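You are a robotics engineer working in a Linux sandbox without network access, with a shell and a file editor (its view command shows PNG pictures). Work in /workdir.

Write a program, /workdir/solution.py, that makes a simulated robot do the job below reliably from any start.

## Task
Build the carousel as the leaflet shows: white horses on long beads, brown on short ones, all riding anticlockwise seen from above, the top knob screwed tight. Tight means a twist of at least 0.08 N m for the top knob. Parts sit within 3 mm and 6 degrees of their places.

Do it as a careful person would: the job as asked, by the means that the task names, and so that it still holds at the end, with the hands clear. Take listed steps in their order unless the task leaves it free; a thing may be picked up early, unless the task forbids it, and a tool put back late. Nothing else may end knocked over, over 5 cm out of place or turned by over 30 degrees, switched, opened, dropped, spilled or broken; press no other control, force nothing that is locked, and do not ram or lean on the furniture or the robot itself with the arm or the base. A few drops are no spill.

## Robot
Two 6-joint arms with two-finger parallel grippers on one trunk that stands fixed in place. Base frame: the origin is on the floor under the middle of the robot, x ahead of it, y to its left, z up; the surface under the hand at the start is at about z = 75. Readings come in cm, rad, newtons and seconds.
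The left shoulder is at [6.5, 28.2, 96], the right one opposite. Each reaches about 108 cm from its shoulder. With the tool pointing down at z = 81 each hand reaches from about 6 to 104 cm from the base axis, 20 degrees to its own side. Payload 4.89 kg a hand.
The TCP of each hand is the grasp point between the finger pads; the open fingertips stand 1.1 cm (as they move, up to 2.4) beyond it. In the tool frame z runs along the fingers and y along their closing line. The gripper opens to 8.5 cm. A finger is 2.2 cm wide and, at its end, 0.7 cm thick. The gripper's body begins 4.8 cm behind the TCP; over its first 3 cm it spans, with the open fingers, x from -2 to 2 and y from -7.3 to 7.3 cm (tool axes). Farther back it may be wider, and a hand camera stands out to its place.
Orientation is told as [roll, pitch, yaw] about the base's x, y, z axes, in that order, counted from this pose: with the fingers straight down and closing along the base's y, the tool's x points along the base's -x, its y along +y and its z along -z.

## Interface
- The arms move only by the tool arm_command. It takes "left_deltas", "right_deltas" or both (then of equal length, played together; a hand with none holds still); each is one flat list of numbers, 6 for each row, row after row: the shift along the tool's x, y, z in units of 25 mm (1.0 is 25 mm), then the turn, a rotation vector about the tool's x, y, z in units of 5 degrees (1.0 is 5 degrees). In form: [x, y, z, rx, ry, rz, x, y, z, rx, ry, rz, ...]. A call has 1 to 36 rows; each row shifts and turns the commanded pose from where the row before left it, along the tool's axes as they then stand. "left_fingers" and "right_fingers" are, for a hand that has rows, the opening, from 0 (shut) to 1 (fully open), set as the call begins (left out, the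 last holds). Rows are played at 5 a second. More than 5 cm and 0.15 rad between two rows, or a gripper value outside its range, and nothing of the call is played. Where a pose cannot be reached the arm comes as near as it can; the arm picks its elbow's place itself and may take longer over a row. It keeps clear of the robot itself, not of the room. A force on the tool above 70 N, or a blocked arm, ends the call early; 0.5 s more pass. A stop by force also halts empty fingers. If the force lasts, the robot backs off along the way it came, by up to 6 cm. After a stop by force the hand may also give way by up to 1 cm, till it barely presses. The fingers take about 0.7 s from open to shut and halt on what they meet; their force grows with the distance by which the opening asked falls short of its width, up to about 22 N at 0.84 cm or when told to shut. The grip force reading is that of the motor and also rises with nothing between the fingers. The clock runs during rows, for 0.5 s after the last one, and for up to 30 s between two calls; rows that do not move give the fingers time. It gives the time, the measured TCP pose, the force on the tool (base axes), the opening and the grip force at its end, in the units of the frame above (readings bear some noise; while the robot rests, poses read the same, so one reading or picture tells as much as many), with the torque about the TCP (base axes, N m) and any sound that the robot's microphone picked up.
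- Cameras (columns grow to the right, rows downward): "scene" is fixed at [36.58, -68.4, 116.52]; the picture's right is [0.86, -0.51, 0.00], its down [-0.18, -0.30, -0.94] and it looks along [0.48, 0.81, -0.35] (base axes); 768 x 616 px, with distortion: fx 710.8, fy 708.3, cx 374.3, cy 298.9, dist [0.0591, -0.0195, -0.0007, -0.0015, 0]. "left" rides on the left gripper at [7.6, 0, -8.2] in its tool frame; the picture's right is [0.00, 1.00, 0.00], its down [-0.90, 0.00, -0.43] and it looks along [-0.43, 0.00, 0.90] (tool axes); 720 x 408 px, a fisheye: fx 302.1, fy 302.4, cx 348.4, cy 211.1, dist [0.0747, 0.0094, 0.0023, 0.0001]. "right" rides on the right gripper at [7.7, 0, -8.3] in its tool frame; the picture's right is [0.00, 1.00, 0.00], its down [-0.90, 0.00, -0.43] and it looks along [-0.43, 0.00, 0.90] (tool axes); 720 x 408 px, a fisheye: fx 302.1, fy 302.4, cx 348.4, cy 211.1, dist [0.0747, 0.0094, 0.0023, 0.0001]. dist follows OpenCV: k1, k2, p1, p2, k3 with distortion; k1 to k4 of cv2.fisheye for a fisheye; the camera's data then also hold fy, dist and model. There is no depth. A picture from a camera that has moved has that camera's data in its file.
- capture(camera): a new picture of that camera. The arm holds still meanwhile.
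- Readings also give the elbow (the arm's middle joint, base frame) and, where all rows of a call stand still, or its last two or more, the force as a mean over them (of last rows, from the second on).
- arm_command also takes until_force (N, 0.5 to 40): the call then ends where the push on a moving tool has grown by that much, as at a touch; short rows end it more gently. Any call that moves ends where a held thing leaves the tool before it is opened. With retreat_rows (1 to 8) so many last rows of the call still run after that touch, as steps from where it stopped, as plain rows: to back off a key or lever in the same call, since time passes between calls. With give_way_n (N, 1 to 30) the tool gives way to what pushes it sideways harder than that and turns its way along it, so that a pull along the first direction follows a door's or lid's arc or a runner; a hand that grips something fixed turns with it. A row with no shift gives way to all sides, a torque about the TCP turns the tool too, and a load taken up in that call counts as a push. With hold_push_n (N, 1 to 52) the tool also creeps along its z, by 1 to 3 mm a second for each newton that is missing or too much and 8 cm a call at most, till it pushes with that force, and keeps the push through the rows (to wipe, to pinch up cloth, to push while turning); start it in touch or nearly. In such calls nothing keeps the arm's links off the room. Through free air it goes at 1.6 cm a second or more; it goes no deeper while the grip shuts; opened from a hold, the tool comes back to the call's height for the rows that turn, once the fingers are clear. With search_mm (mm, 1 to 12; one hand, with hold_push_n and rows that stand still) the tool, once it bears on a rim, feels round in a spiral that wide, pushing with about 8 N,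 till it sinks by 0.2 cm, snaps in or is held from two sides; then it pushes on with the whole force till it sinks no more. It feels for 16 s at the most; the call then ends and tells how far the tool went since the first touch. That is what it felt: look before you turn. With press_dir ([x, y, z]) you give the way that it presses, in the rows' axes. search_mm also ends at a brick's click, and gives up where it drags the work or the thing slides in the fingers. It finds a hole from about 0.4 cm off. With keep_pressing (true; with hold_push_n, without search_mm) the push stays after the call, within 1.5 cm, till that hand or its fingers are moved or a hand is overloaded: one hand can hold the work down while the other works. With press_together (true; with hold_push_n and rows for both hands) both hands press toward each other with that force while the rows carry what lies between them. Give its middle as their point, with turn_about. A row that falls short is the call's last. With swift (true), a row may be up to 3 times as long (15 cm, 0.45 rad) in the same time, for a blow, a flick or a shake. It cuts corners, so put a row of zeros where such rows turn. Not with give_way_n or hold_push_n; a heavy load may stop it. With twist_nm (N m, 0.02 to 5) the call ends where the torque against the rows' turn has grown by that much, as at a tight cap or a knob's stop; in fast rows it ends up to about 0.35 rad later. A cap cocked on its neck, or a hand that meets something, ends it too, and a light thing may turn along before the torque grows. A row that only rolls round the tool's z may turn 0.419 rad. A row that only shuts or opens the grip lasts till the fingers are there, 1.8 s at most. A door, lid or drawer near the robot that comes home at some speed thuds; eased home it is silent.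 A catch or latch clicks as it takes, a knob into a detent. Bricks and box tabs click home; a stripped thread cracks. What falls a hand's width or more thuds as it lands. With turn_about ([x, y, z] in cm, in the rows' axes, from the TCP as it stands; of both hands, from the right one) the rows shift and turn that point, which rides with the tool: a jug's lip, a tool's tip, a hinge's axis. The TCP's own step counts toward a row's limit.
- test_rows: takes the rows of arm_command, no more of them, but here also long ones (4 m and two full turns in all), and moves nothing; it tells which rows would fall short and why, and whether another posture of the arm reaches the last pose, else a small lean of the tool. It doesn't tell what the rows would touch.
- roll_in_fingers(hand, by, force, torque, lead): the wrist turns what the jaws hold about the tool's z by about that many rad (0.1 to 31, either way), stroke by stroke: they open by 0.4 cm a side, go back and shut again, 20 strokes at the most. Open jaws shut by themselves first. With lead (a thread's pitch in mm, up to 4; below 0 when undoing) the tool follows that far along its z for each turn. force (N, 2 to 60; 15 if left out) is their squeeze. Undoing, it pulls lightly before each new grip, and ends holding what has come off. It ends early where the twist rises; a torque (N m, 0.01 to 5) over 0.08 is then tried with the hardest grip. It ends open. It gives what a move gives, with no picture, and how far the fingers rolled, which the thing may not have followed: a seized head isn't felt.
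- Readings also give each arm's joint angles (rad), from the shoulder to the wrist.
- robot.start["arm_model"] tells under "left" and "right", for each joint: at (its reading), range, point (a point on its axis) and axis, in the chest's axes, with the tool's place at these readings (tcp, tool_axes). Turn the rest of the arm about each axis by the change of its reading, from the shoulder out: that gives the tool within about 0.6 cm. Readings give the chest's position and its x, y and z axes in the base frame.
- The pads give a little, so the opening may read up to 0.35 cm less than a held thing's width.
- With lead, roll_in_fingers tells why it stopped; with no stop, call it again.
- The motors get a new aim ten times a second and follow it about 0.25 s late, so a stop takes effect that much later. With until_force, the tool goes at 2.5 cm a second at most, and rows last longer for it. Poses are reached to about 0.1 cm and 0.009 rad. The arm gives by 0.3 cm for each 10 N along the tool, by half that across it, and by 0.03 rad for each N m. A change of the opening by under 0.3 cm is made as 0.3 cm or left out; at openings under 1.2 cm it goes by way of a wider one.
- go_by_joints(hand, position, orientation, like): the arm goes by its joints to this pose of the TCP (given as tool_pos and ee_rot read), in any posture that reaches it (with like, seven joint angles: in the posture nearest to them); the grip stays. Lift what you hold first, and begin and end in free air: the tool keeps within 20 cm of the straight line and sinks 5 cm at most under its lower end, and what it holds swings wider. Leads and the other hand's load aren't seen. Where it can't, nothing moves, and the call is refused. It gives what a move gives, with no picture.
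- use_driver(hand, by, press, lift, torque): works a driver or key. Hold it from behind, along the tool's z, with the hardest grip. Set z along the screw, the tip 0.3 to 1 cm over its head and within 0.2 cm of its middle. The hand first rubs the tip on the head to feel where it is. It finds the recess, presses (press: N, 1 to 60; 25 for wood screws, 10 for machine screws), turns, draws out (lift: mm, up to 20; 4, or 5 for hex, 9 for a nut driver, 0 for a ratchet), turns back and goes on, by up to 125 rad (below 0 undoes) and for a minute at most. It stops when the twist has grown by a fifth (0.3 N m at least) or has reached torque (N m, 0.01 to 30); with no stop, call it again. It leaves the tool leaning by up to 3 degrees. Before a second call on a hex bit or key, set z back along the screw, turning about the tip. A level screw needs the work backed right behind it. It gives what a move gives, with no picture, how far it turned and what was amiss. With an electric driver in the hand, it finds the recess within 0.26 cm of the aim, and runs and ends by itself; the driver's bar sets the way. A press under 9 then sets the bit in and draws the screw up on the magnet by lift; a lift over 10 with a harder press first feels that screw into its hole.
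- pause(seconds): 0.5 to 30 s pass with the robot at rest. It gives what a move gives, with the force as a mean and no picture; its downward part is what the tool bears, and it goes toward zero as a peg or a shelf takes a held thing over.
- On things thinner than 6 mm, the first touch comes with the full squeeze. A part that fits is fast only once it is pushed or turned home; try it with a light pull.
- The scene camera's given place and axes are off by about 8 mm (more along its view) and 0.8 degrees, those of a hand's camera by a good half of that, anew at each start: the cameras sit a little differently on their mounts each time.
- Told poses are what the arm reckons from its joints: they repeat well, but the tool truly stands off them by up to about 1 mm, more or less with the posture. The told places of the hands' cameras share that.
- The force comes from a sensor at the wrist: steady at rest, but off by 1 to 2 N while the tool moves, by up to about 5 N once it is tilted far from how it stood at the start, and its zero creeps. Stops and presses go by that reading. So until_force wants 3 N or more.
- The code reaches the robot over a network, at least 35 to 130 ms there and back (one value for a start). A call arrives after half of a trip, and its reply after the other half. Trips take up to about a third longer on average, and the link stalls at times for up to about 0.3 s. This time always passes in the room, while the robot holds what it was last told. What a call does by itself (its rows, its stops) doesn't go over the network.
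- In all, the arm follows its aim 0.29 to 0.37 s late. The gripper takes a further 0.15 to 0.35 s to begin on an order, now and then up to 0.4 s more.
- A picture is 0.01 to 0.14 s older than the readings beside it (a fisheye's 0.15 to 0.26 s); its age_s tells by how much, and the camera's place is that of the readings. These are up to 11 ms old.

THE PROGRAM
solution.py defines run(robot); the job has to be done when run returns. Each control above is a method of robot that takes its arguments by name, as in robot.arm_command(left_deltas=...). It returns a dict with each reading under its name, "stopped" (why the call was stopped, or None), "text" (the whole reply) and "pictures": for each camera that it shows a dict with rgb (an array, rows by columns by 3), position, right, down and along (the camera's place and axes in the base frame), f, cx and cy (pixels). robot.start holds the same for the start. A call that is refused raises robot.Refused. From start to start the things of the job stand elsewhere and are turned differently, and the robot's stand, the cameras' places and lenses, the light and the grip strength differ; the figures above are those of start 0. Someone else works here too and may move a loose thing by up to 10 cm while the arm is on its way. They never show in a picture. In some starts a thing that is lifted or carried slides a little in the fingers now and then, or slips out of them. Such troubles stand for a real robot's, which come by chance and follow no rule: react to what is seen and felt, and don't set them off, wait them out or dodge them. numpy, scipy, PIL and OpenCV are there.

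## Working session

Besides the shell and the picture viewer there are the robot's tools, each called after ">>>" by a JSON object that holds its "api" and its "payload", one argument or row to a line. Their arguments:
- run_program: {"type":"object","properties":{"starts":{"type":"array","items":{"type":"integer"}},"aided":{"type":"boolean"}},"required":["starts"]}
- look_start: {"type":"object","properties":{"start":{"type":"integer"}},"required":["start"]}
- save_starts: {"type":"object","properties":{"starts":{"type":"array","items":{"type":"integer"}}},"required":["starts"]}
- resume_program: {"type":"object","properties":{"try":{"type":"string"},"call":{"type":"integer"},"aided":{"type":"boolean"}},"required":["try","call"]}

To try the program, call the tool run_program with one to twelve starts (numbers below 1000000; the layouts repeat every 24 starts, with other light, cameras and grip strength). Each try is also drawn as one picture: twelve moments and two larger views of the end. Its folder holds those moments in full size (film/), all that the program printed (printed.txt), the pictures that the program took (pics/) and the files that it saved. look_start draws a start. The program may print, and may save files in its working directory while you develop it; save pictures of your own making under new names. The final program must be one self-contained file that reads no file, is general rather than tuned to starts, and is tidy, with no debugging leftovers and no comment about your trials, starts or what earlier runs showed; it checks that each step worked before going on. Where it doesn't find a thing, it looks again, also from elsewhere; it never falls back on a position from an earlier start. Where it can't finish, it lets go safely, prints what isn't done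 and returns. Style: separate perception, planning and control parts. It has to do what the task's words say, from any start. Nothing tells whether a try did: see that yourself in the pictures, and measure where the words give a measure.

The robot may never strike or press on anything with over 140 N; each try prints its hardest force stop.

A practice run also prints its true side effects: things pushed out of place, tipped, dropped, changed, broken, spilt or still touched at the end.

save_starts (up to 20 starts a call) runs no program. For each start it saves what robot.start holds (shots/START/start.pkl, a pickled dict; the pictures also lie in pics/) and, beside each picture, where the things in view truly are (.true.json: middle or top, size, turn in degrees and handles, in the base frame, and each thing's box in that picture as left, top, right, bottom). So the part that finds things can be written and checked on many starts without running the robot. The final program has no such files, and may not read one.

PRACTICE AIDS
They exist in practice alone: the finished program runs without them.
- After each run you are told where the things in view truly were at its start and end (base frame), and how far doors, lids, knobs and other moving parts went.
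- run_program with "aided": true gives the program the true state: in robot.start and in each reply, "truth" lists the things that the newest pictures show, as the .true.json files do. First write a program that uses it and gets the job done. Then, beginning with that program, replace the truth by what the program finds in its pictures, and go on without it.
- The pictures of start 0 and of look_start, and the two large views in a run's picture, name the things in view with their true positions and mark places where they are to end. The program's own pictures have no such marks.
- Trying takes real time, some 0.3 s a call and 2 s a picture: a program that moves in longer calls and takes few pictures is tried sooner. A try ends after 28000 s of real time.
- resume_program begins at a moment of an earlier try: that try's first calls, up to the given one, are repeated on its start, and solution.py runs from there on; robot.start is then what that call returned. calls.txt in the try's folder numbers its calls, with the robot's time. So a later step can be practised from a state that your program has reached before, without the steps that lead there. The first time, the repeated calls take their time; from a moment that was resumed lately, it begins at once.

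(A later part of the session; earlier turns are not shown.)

```bash
cd /workdir; cat src/40_find.py src/45_close.py
```

```text
# =============================================================================
# PERCEPTION: finding parts anywhere on the table
# =============================================================================

HULL_CELL = 0.3
HULL_HEIGHTS = np.array([0.25, 0.6, 0.95, 1.3, 1.8, 2.3, 2.8, 3.3, 3.9, 4.5, 5.1])
TABLE_AREA = (np.array([-27.0, -50.0]), np.array([21.0, 50.0]))
BASE_AREA = (np.array([-20.0, -28.0]), np.array([20.0, 28.0]))
ON_GROUND = np.array([0.3, 0.3, 0.02, 0.005, 0.005, 0.08])
PROPPED = np.array([0.35, 0.35, 0.25, 0.1, 0.1, 0.12])


class Hull:
    """A grid of cells over the ground, and how far the views agree that each has a colour."""

    def __init__(self, world, views, area, ground):
        spans = [np.arange(low, high, HULL_CELL) for low, high in zip(*area)]
        self.ground = apply(world.board, np.stack(np.meshgrid(*spans, [0.0], indexing="ij"), -1)[:, :, 0])
        self.ground[..., 2] = ground(self.ground)
        self.world = world
        cells = self.ground + HULL_HEIGHTS[:, None, None, None] * UP
        self.views, self.lookups = views, [view.lookup(cells) for view in views]
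        self.witnesses = np.sum([seen for _, seen in self.lookups], 0, np.float32) + 0.6

    def candidates(self, kind, count):
        """For the places where the part's shape fills its colour best: a score and the likeliest poses."""
        full = (sum(view.shade(kind.colour).ravel()[index] * seen for view, (index, seen) in zip(self.views, self.lookups))
                / self.witnesses) ** 2
        span = np.arange(-int(kind.radius / HULL_CELL) - 3, int(kind.radius / HULL_CELL) + 4) * HULL_CELL
        cells = np.stack(np.meshgrid(HULL_HEIGHTS, span, span, indexing="ij"), -1)[..., [1, 2, 0]]
        poses, scores = kind.resting(np.radians(15)), []
        for pose in poses:
            local = apply(inverse(pose), cells)
            depth = np.min([solid.distance(local) for solid in kind.solids if solid.colour == kind.colour], 0)
            inside, shell = depth < 0.03, (depth > 0.4) & (depth < 0.9)
            kernel = (inside / inside.sum() - shell / shell.sum()).astype(np.float32)
            scores.append(sum(cv2.filter2D(layer, -1, k, borderType=cv2.BORDER_CONSTANT) for layer, k in zip(full, kernel) if k.any()))
        scores = np.array(scores)
        best, found = scores.max(0), []
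        for thing in self.world.things:
            if thing.kind in (LEAFLET, DECK, CANOPY):
                best[thing.distance(self.ground + 0.3 * UP) < 0] = 0
        for _ in range(count):
            i, j = np.unravel_index(best.argmax(), best.shape)
            if best[i, j] < 0.04:
                break
            near = np.s_[max(0, i - 4):i + 5, max(0, j - 4):j + 5]
            local = scores[:, near[0], near[1]].reshape(len(poses), -1)
            options = shifted(poses, self.ground[near].reshape(-1, 3)[local.argmax(1)])[np.argsort(-local.max(1))]
            likely = options[:(local.max(1) > 0.7 * best[i, j]).sum()]
            standing = options[options[:, 2, 2] > 0.9][:1]
            found.append((best[i, j], np.concatenate([standing, likely]) if kind.radius < 2.5 else likely))
            best[np.linalg.norm(self.ground - self.ground[i, j], axis=2) < max(1.5, 0.6 * kind.radius)] = 0
        return found


def unlike(kind, poses, most):
    """The first few poses that differ clearly from one another."""
    kept = []
    for pose in poses:
        if len(kept) < most and all(kind.turn_between(pose, other) > (0.2 if kind is DECK else 0.6) for other in kept):
            kept.append(pose)
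    return kept


def best_views(views, thing, count=5):
    """The nearest views that have a thing in their clear part."""
    showing = [view for view in views if view.lookup(thing.middle[None])[1][0]]
    return sorted(showing, key=lambda view: np.linalg.norm(view.eye - thing.middle))[:count]


def measure_loose(world, thing, views):
    """Fit a part that stands, lies or leans near its pose."""
    views = best_views(views, thing)
    result = fit(thing, views, world.things, frame(thing.middle), PROPPED)
    free = Thing(thing.kind, result.pose)
    level = Thing(thing.kind, world.settled(free))
    lean = np.linalg.norm(spin_between(free.pose, level.pose))
    if lean < 0.04 + 0.2 / thing.kind.radius and abs(level.middle[2] - free.middle[2]) < 0.35:
        result = fit(level, views, [t for t in world.things if t is not thing], frame(thing.middle), ON_GROUND)
    return result


def is_taken(world, thing):
    """Whether other things already fill a good share of this one's place."""
    cells = np.stack(np.meshgrid(*np.linspace(thing.kind.low, thing.kind.high, 9).T), -1).reshape(-1, 3)
    cells = apply(thing.pose, cells[thing.kind.distance(cells) < 0.05])
    return (np.min([other.distance(cells) for other in world.things], 0) < -0.1).mean() > 0.12


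def best_fit(fits, good):
    """The best of some fits, which are only worked out until a good one turns up."""
    best = None
    for result in fits:
        best = result if best is None or result.support > best.support + 0.02 else best
        if best.support > good:
            break
    return best


def find_parts(world, views):
    """Replace what the world knows of the loose parts by what the views show."""
    world.things = [thing for thing in world.things if not thing.loose]
    hull = Hull(world, views, TABLE_AREA, world.ground)
    for kind in LOOSE_KINDS:
        lacking, doubtful = kind.count - len(world.of(kind, loose=False)), []
        for score, poses in hull.candidates(kind, kind.count + 6) if lacking else ():
            things = [Thing(kind, pose) for pose in unlike(kind, poses, 6 if kind.period else 4)]
            if len(world.of(kind)) < lacking and not is_taken(world, things[0]):
                result = best_fit((measure_loose(world, thing, views) for thing in things), good=0.7)
                thing, trust = Thing(kind, result.pose), result.support * min(1.0, result.seen / 100)
                log("   cand", kind.name, round(float(score), 2), round(float(result.support), 2), result.seen, thing.middle, round(float(thing.pose[2, 2]), 2))  # DEV
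                if trust > 0.62 and not is_taken(world, thing):
                    world.things.append(thing)
                elif trust > 0.38:
                    doubtful.append((trust + score, thing))
        for _, thing in sorted(doubtful, key=lambda entry: -entry[0]):
            if len(world.of(kind)) < lacking and not is_taken(world, thing):
                world.things.append(thing)


def find_board(views):
    """A world that holds the base and the board's fixtures, or None if the base isn't seen."""
    guess = World(frame((85.0, 0.0, BOARD_TOP)))
    for _, poses in Hull(guess, views, BASE_AREA, lambda points: BOARD_TOP).candidates(BASE, 2):
        base = Thing(BASE, poses[0])
        result = fit(base, best_views(views, base, 8), [], base.pose, np.array([0.4, 0.4, 0, 0, 0, 0]))
        if result.support > 0.35:
            return World(result.pose)
    return None


def find_leaflet(world, views):
    """Move the world's leaflet to where the views show it."""
    leaflet = world.of(LEAFLET, loose=False)[0]
    views = sorted(views, key=lambda view: np.linalg.norm(view.eye - origin(leaflet.pose)))[:4]
    guesses = [leaflet.pose @ frame((0, y, 0)) for y in (0, -4, 4, -8, 8, -12, 12)]
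    result = best_fit((fit(Thing(SHEET, pose), views, [], pose, np.array([1.2, 1.5, 0, 0, 0, 0.04])) for pose in guesses), good=0.85)
    log("leaflet", result, origin(result.pose), np.degrees(bearing(axis(result.pose, 0))))  # DEV
    if result.support > 0.35:
        leaflet.pose = result.pose
# =============================================================================
# PERCEPTION: close looks with the working hand's camera
# =============================================================================

TRUSTED = 0.33


def examine(world, thing, view):
    """A loose part's pose from close by, or None if it isn't where it was."""
    others = [other for other in world.things if other is not thing]
    poses = [thing.pose]
    if thing.kind is SHORT_BEAD:
        foot = thing.middle * (1, 1, 0) + UP * world.ground(thing.middle[None])[0]
        poses = unlike(thing.kind, [thing.pose, *shifted(thing.kind.resting(np.pi / 4), foot)], 5)
    spread = ON_GROUND * (1, 1, 1, 1, 1, max(1.0, 5 / thing.kind.radius) if not thing.upright else 1)
    result = best_fit((fit(Thing(thing.kind, pose), [view], others, frame(thing.middle), spread) for pose in poses), good=0.7)
    log("   examine", thing.kind.name, result, Thing(thing.kind, result.pose).middle - thing.middle)  # DEV
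    return result.pose if result.support > TRUSTED + 0.07 else None


def strayed(world, view, near):
    """The loose parts round a point that are in plain view but no longer at their places."""
    gone = []
    for thing in world.things:
        if thing.loose and 0.1 < np.linalg.norm(thing.middle - near) < 18 + thing.kind.radius:
            result = fit(thing, [view], world.things, frame(thing.middle), ON_GROUND)
            log("   near", thing.kind.name, result) if result.support < 0.45 else None  # DEV
            if result.seen > 25 and result.support < 0.22:
                gone.append(thing)
    return gone


def likelier(usual, other):
    """Of two fits the first, unless the other is clearly better; the more it is turned, the clearer."""
    turn = angle_between(axis(usual.pose, 2), axis(other.pose, 2))
    return other if other.support > usual.support + 0.12 + 0.2 * min(turn, 0.5) else usual


def measure_held(view, kind, pinch, in_hand):
    """A held part's pose in the tool's frame, or None if it isn't in the fingers."""
    thing = Thing(kind, view.tool @ in_hand)
    pivot = frame(apply(thing.pose, [pinch.centre])[0], view.tool[:3, :3])
    turn = np.clip(0.008 * kind.radius, 0.012, 0.035)
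    steady = np.array([0.15, 0.08 if kind.round else 0.2, 0.15, turn, turn, turn])
    result = fit(thing, [view], [], pivot, steady)
    log("   held", kind.name, result, origin(inverse(thing.pose) @ result.pose), np.degrees(rotation_vector((inverse(thing.pose) @ result.pose)[:3, :3])))  # DEV
    if result.support < 0.62:
        slid = [Thing(kind, shifted(turned(thing.pose, origin(pivot), about(axis(pivot, 1), swing)), -drop * UP))
                for drop in (0.2, 0.9) for swing in (0, -0.2, 0.2, -0.4, 0.4)]
        other = best_fit((fit(trial, [view], [], pivot, np.array([0.3, 0.1, 0.3, 0.04, 0.1, 0.04])) for trial in slid), good=0.75)
        log("   slid?", other, origin(inverse(thing.pose) @ other.pose), np.degrees(rotation_vector((inverse(thing.pose) @ other.pose)[:3, :3])))  # DEV
        result = likelier(result, other)
    if result.support < 0.5 and kind.period:
        swung = [Thing(kind, turned(thing.pose, origin(pivot), about(way, swing)))
                 for swing in (0.25, -0.25, 0.5, -0.5, 0.8, -0.8) for way in (UP, axis(pivot, 0), axis(pivot, 2))]
        other = best_fit((fit(trial, [view], [], pivot, np.array([0.25, 0.2, 0.25, 0.1, 0.1, 0.1])) for trial in swung), good=0.65)
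        log("   swung?", other, origin(inverse(thing.pose) @ other.pose), np.degrees(rotation_vector((inverse(thing.pose) @ other.pose)[:3, :3])))  # DEV
        result = likelier(result, other)
    return inverse(view.tool) @ result.pose if result.support > TRUSTED - 0.08 else None


def measure_spindle(world, view):
    """The top of the spindle, or None. The world's carousel follows what is seen."""
    top = world.centre + SPINDLE_TOP * UP
    guide = (world.of(CANOPY, loose=False) or [world.base])[0]
    result = fit(guide, [view], world.things, frame(top), np.array([0.2, 0.2, 0.03, 0.005, 0.005, 0]))
    log("   spindle", result, apply(result.pose @ inverse(guide.pose), [top])[0])  # DEV
    if result.support < TRUSTED:
        return None
    seen = apply(result.pose @ inverse(guide.pose), [top])[0]
    world.move_carousel(seen - top)
    return seen


def measure_deck(world, view, doubt=0.05):
    """The deck's pose, or None. The world's carousel follows what is seen."""
    deck = world.deck
    result = fit(deck, [view], world.things, deck.pose, np.array([0.2, 0.2, 0.04, 0.006, 0.006, doubt]))
    log("   deck", result, origin(result.pose), np.degrees(bearing(axis(inverse(deck.pose) @ result.pose, 0))))  # DEV
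    if result.support < TRUSTED:
        return None
    world.move_carousel(origin(result.pose) - origin(deck.pose), bearing(axis(inverse(deck.pose) @ result.pose, 0)))
    return result.pose


def measure_pole(world, views, socket):
    """The top of a pole, which has some play in its socket, or None."""
    pole = Thing(POLE, world.seat(POLE, socket))
    others = [thing for thing in world.things if thing is not world.stacks[socket][0]]
    result = fit(pole, views, others, frame(origin(pole.pose) + POLE_PIVOT * UP), np.array([0.04, 0.04, 0.02, 0.05, 0.05, 0]))
    log("   pole", result, apply(result.pose, [POLE.height * UP])[0], "lean", result.pose[:2, 2] * 10)  # DEV
    return apply(result.pose, [POLE.height * UP])[0] if result.support > TRUSTED - 0.08 else None


def measure_entry(world, view, kind, socket):
    """The point where a part is to meet the spindle, its socket or its pole, or None."""
    if socket is None:
        return measure_spindle(world, view)
    deck = measure_deck(world, view)
    if kind is POLE:
        return None if deck is None else apply(deck @ SOCKETS[socket], [SOCKET_TOP * UP])[0]
    return measure_pole(world, [view], socket)


def measure_seated(world, views, thing):
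    """How far a part that should be home is turned from its pose, or None if it isn't seen there."""
    turn = 0.1 if thing.kind.period else 0.0
    spread = np.array([0.15, 0.15, 0.12, 0.02, 0.02, turn])
    result = fit(thing, best_views(views, thing) or views, world.things, frame(thing.middle), spread)
    log("   seated", thing.kind.name, result, origin(result.pose) - origin(thing.pose), np.degrees(rotation_vector(result.pose[:3, :3] @ thing.pose[:3, :3].T)))  # DEV
    if result.support < TRUSTED - 0.08 or result.pose[2, 3] > thing.pose[2, 3] + 0.35:
        return None
    return 0.0 if thing.kind.round else bearing(axis(inverse(thing.pose) @ result.pose, 0))


def find_deck_again(world, views):
    """Bring the world's carousel to the place and the turn that the views show."""
    deck = world.deck
    views, spread = best_views(views, deck), np.array([0.2, 0.2, 0.02, 0.003, 0.003, 0.08])
    trials = [Thing(DECK, turned(deck.pose, world.centre, about(UP, turn))) for turn in (0, 0.25, -0.25, 0.5, -0.5, 0.75)]
    others = [thing for thing in world.things if thing not in world.carousel]
    fits = [fit(trial, views, others, deck.pose, spread) for trial in trials]
    result = max(fits, key=lambda entry: entry.support + 0.03 * (entry is fits[0]))
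    log("   deck again", [str(f) for f in fits], np.degrees(bearing(axis(inverse(deck.pose) @ result.pose, 0))))  # DEV
    if result.support > TRUSTED:
        world.move_carousel(origin(result.pose) - origin(deck.pose), wrap(bearing(axis(inverse(deck.pose) @ result.pose, 0)), np.pi / 2))
```

```bash
cd /workdir; cat src/60_control.py src/65_builder.py
```

```text
# =============================================================================
# CONTROL: one arm's moves
# =============================================================================

class Trouble(Exception):
    """A step did not go as planned."""


class Mislaid(Trouble):
    """Things on the table may no longer be where they were seen."""


class Slipped(Mislaid):
    """The held part has left the fingers."""


@dataclass
class Load:
    thing: Thing
    pinch: Pinch
    in_hand: np.ndarray
    width: float


class Hand:
    """Drives one arm, and keeps track of its commanded pose (the aim) and of what it holds."""

    def __init__(self, robot, side):
        self.robot, self.side, self.reading = robot, side, robot.start
        self.aim, self.load, self.mount = self.pose, None, None

    def read(self, name):
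        return np.array(self.reading[f"{self.side}_{name}"])

    @property
    def pose(self):
        return frame(self.read("tool_pos"), Rotation.from_euler("xyz", self.read("ee_rot")).as_matrix() @ TOOL_DOWN)

    @property
    def width(self):
        return float(self.read("grip_width"))

    def follow(self, poses, opening=None, **options):
        """Play the poses as rows; tells why the arm stopped early, or None."""
        poses = np.concatenate([[self.aim], poses])
        steps = inverse(poses[:-1]) @ poses[1:]
        rows = np.c_[origin(steps) / 2.5, np.degrees(rotation_vector(steps[:, :3, :3])) / 5]
        if opening is not None:
            options[f"{self.side}_fingers"] = float(np.clip(opening / FULL_OPENING, 0, 1))
        for first in range(0, len(rows), 36):
            self.reading = self.robot.arm_command(**{f"{self.side}_deltas": rows[first:first + 36].ravel().tolist()}, **options)
            if self.reading["stopped"]:
                break
        short = np.linalg.norm(origin(self.pose) - origin(poses[-1])) > 0.7
        show(self, poses, options)  # DEV
        stopped = self.reading["stopped"] or ("fell short" if short else None)
        drift = 1.0 if stopped or "hold_push_n" in options else min(0.7, 0.15 + 0.05 * np.abs(rows).sum())
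        self.aim = between(poses[-1], self.pose, drift)
        if self.load:
            self.feel_load(doubtful=stopped and "until_force" not in options)
        return stopped

    def feel_load(self, doubtful):
        """Keep the held part's pose up to date, and notice when the fingers hold nothing, or only the shaft it was on."""
        load, self.load = self.load, None
        if doubtful or self.width < load.width - 0.35:
            self.set_opening(0)
            if self.width < np.clip(load.width - 0.35, 0.35, 1.2):
                raise Slipped(f"the {load.thing.kind.name} slipped out of the fingers")
        load.thing.pose, load.width, self.load = self.pose @ load.in_hand, self.width, load

    def move(self, goal, step=2.0, **options):
        return self.follow(straight(self.aim, goal, step), **options)

    def shift(self, offset, step=2.0, **options):
        return self.move(shifted(self.aim, offset), step, **options)

    def trim(self, goal, point=(0, 0, 0), within=0.04):
        """Take out the arm's tracking error at a point that rides with the tool."""
        for _ in range(3):
            error = (apply(goal, [point]) - apply(self.pose, [point]))[0]
            if np.linalg.norm(error * (1, 1, 0.5)) < within:
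                break
            self.shift(error)

    def lower(self, goal, force=5):
        """Go down to a pose and a little beyond it, slowly at the end, till something pushes back."""
        near = shifted(goal, UP * min(0.5, self.aim[2, 3] - goal[2, 3]))
        self.follow(np.concatenate([straight(self.aim, near, 0.5), straight(near, shifted(goal, -0.2 * UP), 0.12)]), until_force=force)

    def set_opening(self, opening):
        self.follow([self.aim], opening)

    def pinch(self, width):
        """Shut the fingers; tells whether they hold something of this width."""
        self.set_opening(0)
        return abs(self.width - width + 0.05) < 0.4 + 0.04 * width

    def release(self, opening):
        self.load = None
        self.set_opening(opening)

    def rest(self):
        self.reading = self.robot.pause(seconds=0.5)

    def look(self):
        self.rest()
        picture = self.robot.capture(camera=self.side)["pictures"][self.side]
        keep(self, picture)  # DEV
        return View(picture, self.pose, self.width, np.eye(4) if self.mount is None else self.mount)
# =============================================================================
# CONTROL: looking over the table, and moving parts about on it
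# =============================================================================

class Workshop:
    """Both hands and the world that they work in."""

    def __init__(self, robot):
        self.hands = {side: Hand(robot, side) for side in SIDES}
        self.world, self.shunned, self.doubted = None, [], []

    def missing(self):
        return [kind for kind in LOOSE_KINDS if sum(thing.kind is kind for thing in self.world.things) < kind.count]

    def tour(self, hand, vary):
        """Pictures from one hand's survey stations; the first tour also finds how its camera sits."""
        views = []
        for pose in survey_stations(hand.side, vary):
            hand.follow(swinging(hand.side, hand.aim, pose), FULL_OPENING)
            views.append(hand.look())
        hand.follow(swinging(hand.side, hand.aim, station(hand.side, *PARKED)))
        if hand.mount is None:
            hand.mount = find_mount(views)
            for view in views:
                view.camera = view.told @ hand.mount
        return views

    def survey(self):
        """Find everything on the table anew, from further places if something doesn't show; gives the views."""
        for hand in self.hands.values():
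            if self.world:
                self.park(hand)
            else:
                hand.follow(swinging(hand.side, hand.aim, station(hand.side, *ASIDE)))
        views = []
        for _ in range(2):
            vary = bool(self.world or views)
            views += [view for hand in self.hands.values() for view in self.tour(hand, vary)]
            self.world = self.world or find_board(views)
            if self.world:
                find_leaflet(self.world, views)
                if self.world.of(DECK, loose=False):
                    find_deck_again(self.world, views)
                find_parts(self.world, views)
                note_world(self)  # DEV
                if not self.missing():
                    break
        if not self.world:
            raise Trouble("the base is not to be seen")
        return views

    def shape_of(self, hand, opening=0.0):
        """The balls that fill a hand and its load, and the things that they aren't to be tested against."""
        balls = gripper_balls(max(opening, hand.width))
        if not hand.load:
            return balls, []
        return np.vstack([balls, load_balls(hand.load.thing.kind, hand.load.in_hand)]), [hand.load.thing]

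    def travel(self, hand, goal, opening=None):
        route = find_route(self.world, hand.side, hand.aim, goal, *self.shape_of(hand, opening or 0.0))
        if route is None:
            raise Trouble("the arm has no free way")
        if hand.follow(route, opening):
            raise Mislaid("the arm was stopped on its way")

    def park(self, hand):
        goal = station(hand.side, *PARKED)
        for _ in range(4):
            if np.linalg.norm(origin(hand.aim) - origin(goal)) < 1:
                return
            try:
                self.travel(hand, goal)
            except Trouble:
                hand.shift(5 * unit(UP - axis(hand.aim, 2)), until_force=12)

    def reach_for(self, grasp, place=None):
        """With the other hand out of the way, bring a hand to a place, or to the start of a grasp's way in."""
        for hand in self.hands.values():
            if hand.side != grasp.side:
                self.park(hand)
        hand = self.hands[grasp.side]
        self.travel(hand, shifted(grasp.tool, grasp.way) if place is None else place, grasp.opening)
        return hand

    def grip(self, hand, tool, grasp):
        """Go in along a grasp's way and shut the fingers; backs out if they meet anything else."""
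        outside = shifted(tool, grasp.way)
        hand.move(outside)
        blocked = hand.move(tool, 0.5, until_force=5)
        if not blocked:
            hand.trim(tool, within=0.08)
            if hand.pinch(grasp.pinch.width):
                return
        hand.release(grasp.opening)
        hand.move(outside)
        raise Mislaid("the fingers met something" if blocked else "the fingers didn't close on the part")

    def fetch(self, plan):
        """Pick up a plan's part, and give the hand that holds it."""
        thing, grasp = plan.thing, plan.grasp
        log("FETCH", thing.kind.name, thing.middle, grasp.side, angles(grasp.tool), f"w {grasp.pinch.width:.1f} open {grasp.opening:.1f} cost {grasp.cost:.1f}", grasp.way)  # DEV
        thing.pose = plan.pose
        self.shunned.append(grasp.tool)
        hand = self.reach_for(grasp)
        view = hand.look()
        pose = examine(self.world, thing, view)
        gone = [t for t in strayed(self.world, view, thing.middle) if all(np.linalg.norm(t.middle - p) > 1 for p in self.doubted)]
        self.doubted += [t.middle for t in gone]
        if pose is None or gone:
            raise Mislaid("a part is no longer where it was seen")
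        before, thing.pose = Thing(thing.kind, thing.pose), pose
        if np.linalg.norm(thing.middle - before.middle) > 0.6 or thing.kind.turn_between(pose, before.pose) > 0.2:
            raise Trouble("a part stands differently than it seemed")
        tool = pose @ inverse(before.pose) @ grasp.tool
        if thing.kind.round and thing.upright:
            tool = shifted(grasp.tool, thing.middle - before.middle)
        self.grip(hand, tool, grasp)
        self.shunned.pop()
        in_hand = inverse(hand.pose) @ pose
        hand.load = Load(thing, grasp.pinch, shifted(in_hand, -apply(in_hand, [grasp.pinch.centre])[0] * (0, 1, 0)), hand.width)
        hand.shift(LIFT * UP, 0.9)
        return hand

    def check_load(self, hand, view):
        """Measure the held part; tells whether it sits about as it was thought to."""
        load = hand.load
        in_hand = measure_held(view, load.thing.kind, load.pinch, load.in_hand)
        if in_hand is None:
            return False
        before, load.in_hand = Thing(load.thing.kind, view.tool @ load.in_hand), in_hand
        load.thing.pose = view.tool @ in_hand
        return (np.linalg.norm(load.thing.middle - before.middle) < 0.5
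                and angle_between(axis(load.thing.pose, 2), axis(before.pose, 2)) < 0.12)

    def choose_drop(self, hand, *destination):
        """How to set the held part on one of some seats; if need be with less room to spare than was planned."""
        load = hand.load
        for leeway in (0.0, 0.15, 0.3, 0.5):
            drops = find_drops(self.world, hand.side, load.thing, load.in_hand, load.width, *destination, leeway=leeway)
            if drops:
                log("   leeway", leeway) if leeway else None  # DEV
                return best_drop(hand.side, hand.aim, drops)[0]
        raise Trouble("the part can't be set down as it is held")

    def let_go(self, hand, drop):
        hand.release(drop.opening)
        hand.shift(drop.way, 1.2)

    def set_aside(self, hand):
        """Put the held part on a free place."""
        thing = hand.load.thing
        self.check_load(hand, hand.look())
        for _ in range(3):
            drop = self.choose_drop(hand, *spare_places(self.world, thing))
            log("ASIDE", thing.kind.name, origin(drop.part), angles(drop.tool), f"cost {drop.cost:.1f}")  # DEV
            self.travel(hand, shifted(drop.tool, drop.rise * UP))
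            if self.check_load(hand, hand.look()):
                break
        tool = holding_upright(drop.tool, hand.load.in_hand, thing.kind, drop.part)
        hand.move(shifted(tool, drop.rise * UP))
        hand.lower(tool, force=4)
        if hand.pose[2, 3] > max(tool[2, 3], drop.tool[2, 3]) + 0.6:
            hand.shift(LIFT * UP)
            raise Mislaid("something is on the free place")
        thing.pose = shifted(thing.pose, UP * (drop.part[2, 3] - thing.pose[2, 3]))
        thing.pose = frame(origin(thing.pose), (tool @ hand.load.in_hand)[:3, :3])
        self.let_go(hand, drop)

    def empty_hands(self):
        """Put down whatever is held: on a free place, or else straight below; tells whether its place is known."""
        known = True
        for hand in self.hands.values():
            for _ in range(2):
                try:
                    if hand.load:
                        self.set_aside(hand)
                except Trouble:
                    known = False
            with contextlib.suppress(Trouble):
                if hand.load:
                    hand.shift(UP * (TABLE_TOP - hand.aim[2, 3]), 0.4, until_force=4)
                    hand.release(hand.width + 1.4)
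                    hand.shift(4.5 * UP)
        return known
```

```bash
cd /workdir; cat src/70_job.py
```

```text
# =============================================================================
# CONTROL: the leaflet's steps
# =============================================================================

ENTRY_GAP, LEAN_TOLERANCE = 0.25, 0.33
HEADING_TOLERANCE, HEADING_LIMIT = np.radians([2.5, 4.2])
KNOB_GRIP, KNOB_OPENING, KNOB_TRAVEL, KNOB_STEP, TIGHT = 2.9, 4.3, 0.65, 0.3, 0.095


class Builder(Workshop):
    """Puts the carousel together."""

    def turn_deck(self, angle):
        while abs(angle) > 0.06:
            drag = plan_drag(self.world, angle)
            if drag is None:
                raise Trouble("no pole can be reached to turn the deck")
            log("DRAG", drag.socket, drag.grasp.side, angles(drag.grasp.tool), np.degrees([drag.angle, angle]), drag.follow, f"cost {drag.grasp.cost:.1f}")  # DEV
            hand, before = self.reach_for(drag.grasp), self.world.socket(drag.socket)
            if measure_deck(self.world, hand.look()) is None:
                raise Mislaid("the deck isn't as it was left")
            now = self.world.socket(drag.socket)
            self.grip(hand, shifted(drag.grasp.tool, origin(now) - origin(before)), drag.grasp)
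            turn = drag.angle - bearing(axis(inverse(before) @ now, 0))
            steps = np.linspace(0, turn, 2 + int(abs(turn) / 0.07))[1:]
            blocked = hand.follow(drag_poses(self.world, drag.socket, hand.aim, steps, drag.follow), until_force=8)
            pole = apply(hand.pose, [UP * (fingertip(hand.width) - drag.grasp.pinch.depth)])[0]
            hand.release(drag.grasp.opening)
            self.world.move_carousel(turn=wrap(bearing(pole - self.world.centre) - bearing(axis(now, 0))))
            hand.shift(way_out(self.world, hand.side, hand.aim, drag.grasp.opening)[1], 1.2)
            if blocked:
                raise Mislaid("the deck doesn't turn freely")
            angle -= drag.angle

    def line_up(self, hand, socket):
        """See the held part and its entry in one picture; gives the drop and the entry."""
        kind = hand.load.thing.kind
        for attempt in range(4):
            drop = self.choose_drop(hand, *seats_for(self.world, kind, socket))
            places = standoffs(shifted(drop.tool, drop.rise * UP), kind)
            places = places[clearances(self.world, hand.side, places, *self.shape_of(hand)).min(1) > 0.15]
            if not len(places):
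                break
            log("LINE UP", kind.name, socket, angles(drop.tool), f"cost {drop.cost:.1f} open {drop.opening:.1f}", drop.way, len(places))  # DEV
            self.travel(hand, places[attempt // 2 % len(places)])
            view = hand.look()
            steady = self.check_load(hand, view)
            entry = measure_entry(self.world, view, kind, socket)
            if entry is None and attempt >= 2:
                entry = origin(self.world.seat(kind, socket)) + (MATINGS[kind].entry - MATINGS[kind].seat) * UP
            if steady and entry is not None:
                return drop, entry
        raise Mislaid(f"the {kind.name} can't be lined up")

    def thread(self, hand, tool, entry, attempt):
        """Feel for the entry from this pose over it; tells whether the part went in."""
        mating = MATINGS[hand.load.thing.kind]
        mouth = apply(hand.load.in_hand, [mating.mouth * UP])[0]
        for offset in dither(tool, attempt):
            hand.move(shifted(tool, offset), 0.6)
            hand.trim(shifted(tool, offset), mouth)
            hand.shift(-(ENTRY_GAP + mating.lead) * UP, 0.12, until_force=4)
            depth = entry[2] - apply(hand.pose, [mouth])[0, 2]
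            log("   peck", offset, f"depth {depth:.2f}", apply(hand.pose, [mouth])[0] - entry)  # DEV
            if depth > mating.lead - 0.3:
                return True
            hand.shift(UP * (tool[2, 3] - hand.aim[2, 3]))
        return False

    def slide_home(self, hand, home):
        """Lower a threaded part to its seat, easing it sideways where it binds; tells whether it got there."""
        if hand.pose[2, 3] < home[2, 3] + 0.15:
            return True
        for _ in range(4):
            free = hand.read("force")
            if not hand.move(shifted(home, 0.3 * UP), 0.5, until_force=5):
                hand.trim(shifted(home, 0.3 * UP), within=0.06)
                hand.lower(home)
            log("   home", origin(hand.pose) - origin(home))  # DEV
            if hand.pose[2, 3] < home[2, 3] + 0.3:
                return True
            ease = 0.07 * unit((hand.read("force") - free) * (1, 1, 0))
            home = shifted(home, ease)
            hand.shift(0.3 * UP + ease)
        return False

    def put_on(self, hand, socket):
        """Bring the held part to its seat, let go of it and see that it is there."""
        load, thing = hand.load, hand.load.thing
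        kind, mating = thing.kind, MATINGS[thing.kind]
        for attempt in range(4):
            drop, entry = self.line_up(hand, socket)
            seat = self.world.seat(kind, socket)
            home = holding_upright(drop.tool, load.in_hand, kind, seat)
            hover = shifted(home, entry + HOVER * UP - origin(seat))
            poised = shifted(hover, (ENTRY_GAP - HOVER - mating.mouth) * UP)
            try:
                self.travel(hand, hover)
                if self.thread(hand, poised, entry, attempt) and self.slide_home(hand, home):
                    break
                hand.move(hover, 1.0)
            except Slipped:
                log("   SLIPPED at the entry")  # DEV
                break       # it may well have slid down to its seat
        else:
            raise Trouble(f"the {kind.name} doesn't go on")
        self.let_go(hand, drop)
        thing.pose = home @ load.in_hand
        self.world.mount(thing, socket)
        grasp = Grasp(hand.side, load.pinch, home, drop.opening, drop.cost, drop.way)
        if not self.is_seated(hand, thing, grasp, socket) and measure_seated(self.world, self.survey(), thing) is None:
            self.world.unmount(thing, socket)
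            raise Mislaid(f"the {kind.name} isn't on its seat")

    def is_seated(self, hand, thing, grasp, socket):
        """Look at a part that should be home, from farther off if need be, and turn a horse that heads askew."""
        hold, backed = inverse(thing.pose) @ grasp.tool, False
        for _ in range(4):
            view = hand.look()
            if socket is not None or thing.kind is DECK:
                measure_deck(self.world, view, doubt=0.08)
            askew = measure_seated(self.world, [view], thing)
            if askew is None:
                if backed:
                    return False
                backed = True
                self.travel(hand, shifted(hand.aim, 3 * unit(UP - axis(hand.aim, 2))))
            elif abs(askew) < HEADING_TOLERANCE:
                break
            else:
                log("   STRAIGHTEN", np.degrees(askew))  # DEV
                self.grip(hand, turned(thing.pose, origin(thing.pose), about(UP, askew)) @ hold, grasp)
                hand.follow(circling(hand.aim, origin(thing.pose), -askew))
                self.let_go(hand, grasp)
        return True

    def make_room(self, kind):
        """Move a part of this kind, or one that stands by it, to where it is easy to take."""
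        things = self.world.of(kind)
        plans = [plan_staging(self.world, thing, self.shunned) for thing in things if kind not in (POLE, DECK, CANOPY)]
        plan = min(filter(None, plans), key=lambda entry: entry.cost, default=None)
        plan = plan or next(filter(None, (plan_staging(self.world, thing, self.shunned) for thing in neighbours(self.world, things))), None)
        if plan is None:
            self.shunned.clear()
            raise Mislaid(f"no {kind.name} can be taken")
        self.set_aside(self.fetch(plan))

    def persist(self, step, tries):
        """Repeat a step till it tells that it is done, tidying up after each trouble."""
        last = None
        for _ in range(tries):
            try:
                if step():
                    return
            except Trouble as trouble:
                log("TROUBLE", type(trouble).__name__, trouble)  # DEV
                last = trouble
                if not self.empty_hands() or isinstance(trouble, Mislaid):
                    self.survey()
        raise Trouble(str(last or "a step makes no headway"))

    def clear_the_way(self):
        def step():
            plan = plan_clearing(self.world, self.shunned)
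            if plan:
                self.set_aside(self.fetch(plan))
            return plan is None
        with contextlib.suppress(Trouble):
            self.persist(step, 10)

    def install(self, kind, socket=None):
        def step():
            if not self.world.of(kind):
                raise Mislaid(f"no {kind.name} is to be seen")
            plan = plan_mating(self.world, kind, socket, self.shunned)
            if plan is None:
                self.make_room(kind)
            elif plan.turn:
                self.turn_deck(plan.turn)
            else:
                self.put_on(self.fetch(plan), socket)
            return len(self.world.of(kind, loose=False)) > count
        count = len(self.world.of(kind, loose=False))
        self.persist(lambda: len(self.world.of(kind, loose=False)) > count or step(), 12)

    def fill_sockets(self, level):
        """Give each socket its pole, its bead or its horse, while the deck is turned on anticlockwise."""
        order, self.world.turn_to_come = plan_round(self.world)
        for socket in order:
            self.install(STACKS[socket][level], socket)

    def finish_turn(self):
        """Bring the deck near the angle that the horses' headings were set for."""
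        with contextlib.suppress(Trouble):
            self.persist(lambda: abs(self.world.turn_to_come) < 0.85 or self.turn_deck(self.world.turn_to_come), 3)
        self.world.turn_to_come = 0.0

    def look_round(self):
        """Pictures from beside each pole, brought into line with one another by the deck."""
        views = []
        for socket in range(len(SOCKETS)):
            plan, before = plan_righting(self.world, socket), self.world.centre
            view = plan and self.reach_for(*plan).look()
            if view and measure_deck(self.world, view) is not None:
                for other in views:
                    other.camera = shifted(other.camera, self.world.centre - before)
                views.append(view)
        return views

    def right_pole(self, socket, lean):
        """Take a pole, whose top is off by lean, by that top and set it upright."""
        plan, before = plan_righting(self.world, socket), origin(self.world.socket(socket))
        if plan is None:
            return
        grasp, hand = plan[0], self.reach_for(*plan)
        measure_deck(self.world, hand.look())
        log("RIGHT", socket, grasp.side, angles(grasp.tool), f"cost {grasp.cost:.1f}", lean)  # DEV
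        upright = shifted(grasp.tool, origin(self.world.socket(socket)) - before)
        pivot = origin(self.world.seat(POLE, socket)) + POLE_PIVOT * UP
        leaning = turned(upright, pivot, swing_between(UP, lean + (POLE.height - POLE_PIVOT) * UP))
        self.travel(hand, shifted(leaning, grasp.way))
        self.grip(hand, leaning, grasp)
        hand.move(upright, 0.15)
        hand.trim(upright, within=0.08)
        self.let_go(hand, grasp)

    def right_horse(self, socket):
        """Correct a horse's heading; to reach one at the back, the deck is turned there and back."""
        horse = self.world.stacks[socket][-1]
        if plan_heading(self.world, horse) is None:
            self.turn_deck(min(turn_to_front(self.world, socket, WORK_BEARINGS), key=abs))
        grasp = plan_heading(self.world, horse)
        log("HEADING", socket, grasp and (grasp.side, angles(grasp.tool), grasp.cost))  # DEV
        if grasp:
            self.is_seated(self.reach_for(grasp), horse, grasp, socket)

    def true_up(self):
        """Check all poles and horses, and correct those that are out of true; tells whether none was."""
        self.finish_turn()
        views, leans, headings = self.look_round(), {}, {}
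        for socket, (*_, horse) in enumerate(self.world.stacks):
            horse.pose, top = self.world.seat(horse.kind, socket), measure_pole(self.world, views, socket)
            leans[socket] = 0 * UP if top is None else (top - origin(horse.pose)) * (1, 1, 0)
            headings[socket] = abs(measure_seated(self.world, views, horse) or 0.0)
        log("ROUND", len(views), np.array(list(leans.values()))[:, :2].ravel(), np.degrees(list(headings.values())))  # DEV
        leaning = [socket for socket in leans if np.linalg.norm(leans[socket]) > LEAN_TOLERANCE]
        for socket in leaning:
            self.right_pole(socket, leans[socket])
        worst = max(headings, key=headings.get)
        if headings[worst] > HEADING_LIMIT:
            self.right_horse(worst)
        return not leaning and headings[worst] <= HEADING_LIMIT

    def mount_horses(self):
        self.fill_sockets(2)
        with contextlib.suppress(Trouble):
            self.persist(self.true_up, 7)
        self.finish_turn()

    def twist(self, hand, angle, press, step=0.1, **options):
        """Turn the gripped knob, pressing it lightly down."""
        down = (hand.aim[:3, :3].T @ -UP).tolist()
        return hand.follow(circling(hand.aim, self.world.centre, angle, step), hold_push_n=press, press_dir=down, **options)

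    def grip_knob(self, hand, tool, push=2.0):
        """Swing the open fingers round the knob to a pose and shut them; gives what a push will read as."""
        hand.release(KNOB_OPENING)
        swing = wrap(bearing(axis(tool, 2)) - bearing(axis(hand.aim, 2)))
        hand.follow(turned(tool, self.world.centre, about(UP, np.linspace(-swing, 0, 2 + int(abs(swing) / 0.13)))))
        hand.trim(tool, within=0.1)
        press = float(np.clip(hand.read("force")[2], -1.0, 4.0)) + push
        if not hand.pinch(KNOB.pinches[0].width):
            raise Trouble("the knob isn't on the spindle")
        return press

    def holding_twist(self, hand, tool, push):
        """How hard the knob resists a slow turn: the torque under load less that with open fingers."""
        press, loaded, free = self.grip_knob(hand, tool, push), [], []
        for angle in (-0.1, -0.04, -0.04):
            self.twist(hand, angle, press, 0.03)
            loaded.append(hand.read("torque")[2])
            hand.rest()
            loaded.append(hand.read("torque")[2])
        hand.release(KNOB_OPENING)
        for _ in range(6):
            hand.rest()
            free.append(hand.read("torque")[2])
        log("   TWIST", np.array(loaded), np.array(free), np.mean(loaded[2:]) - np.mean(free))  # DEV
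        return np.mean(loaded[2:]) - np.mean(free)

    def is_tight(self, hand, tool):
        """Test the knob; if the answer is close, once more with a firmer push, which holds the base better."""
        twist = self.holding_twist(hand, tool, 2.0)
        return twist > 1.5 * TIGHT or twist > 0.7 * TIGHT and self.holding_twist(hand, tool, 5.0) > TIGHT

    def screw_knob(self):
        """Turn the knob clockwise till it is tight, in short steps, since from then on the whole carousel turns along."""
        top = self.world.seat(KNOB)[2, 3] + KNOB_GRIP
        side, first, last = plan_strokes(self.world, top)
        hand = self.reach_for(Grasp(side, KNOB.pinches[0], knob_tool(self.world, first, top), KNOB_OPENING, 0.0, 4 * UP))
        measure_spindle(self.world, hand.look())
        hand.move(knob_tool(self.world, first, top), 0.5, until_force=6)
        height, usual = top, [[] for _ in np.arange(last, first, KNOB_STEP)]
        for _ in range(int(12 * 2 * np.pi / (first - last))):
            press, before = self.grip_knob(hand, knob_tool(self.world, first, height)), hand.pose[2, 3]
            for readings in usual:
                stopped = self.twist(hand, (last - first) / len(usual), press, twist_nm=0.2)
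                torque = hand.read("torque")[2]
                resists = stopped or len(readings) > 0 and torque > np.median(readings) + 0.08
                if resists:
                    break
                readings.append(torque)
            height = np.clip(height + hand.pose[2, 3] - before, top - KNOB_TRAVEL, top)
            log("   stroke", f"height {height:.2f} press {press:.1f}", [float(r[-1]) for r in usual if r], resists)  # DEV
            if resists and self.is_tight(hand, knob_tool(self.world, (first + last) / 2, height)):
                hand.shift(4 * UP)
                return
        raise Trouble("the knob doesn't come tight")

    def steps(self):
        """The leaflet's steps in their order, each with its name."""
        return [("finding the parts", self.survey),
                ("the deck", lambda: (self.clear_the_way(), self.install(DECK))),
                ("the column", lambda: (self.clear_the_way(), self.install(COLUMN))),
                ("the poles", lambda: self.fill_sockets(0)),
                ("the beads", lambda: self.fill_sockets(1)),
                ("the horses", self.mount_horses),
                ("the canopy", lambda: self.install(CANOPY)),
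                ("the top knob", lambda: self.install(KNOB)),
                ("screwing the knob tight", self.screw_knob)]

    def stand_clear(self):
        self.empty_hands()
        for hand in self.hands.values() if self.world else ():
            if hand.width < KNOB_OPENING - 1:
                hand.release(hand.width + 1.2)
            self.park(hand)


def run(robot):
    builder = Builder(robot)
    steps = builder.steps()
    attach(builder, robot)  # DEV
    try:
        while steps:
            steps[0][1]()
            steps.pop(0)
            note_world(builder)  # DEV
        print("The carousel is built and its knob is tight.")
    except Exception as trouble:
        log(traceback.format_exc())  # DEV
        print(f"Stopped: {trouble}. Not done: {', '.join(name for name, _ in steps)}.")
    builder.stand_clear()
```

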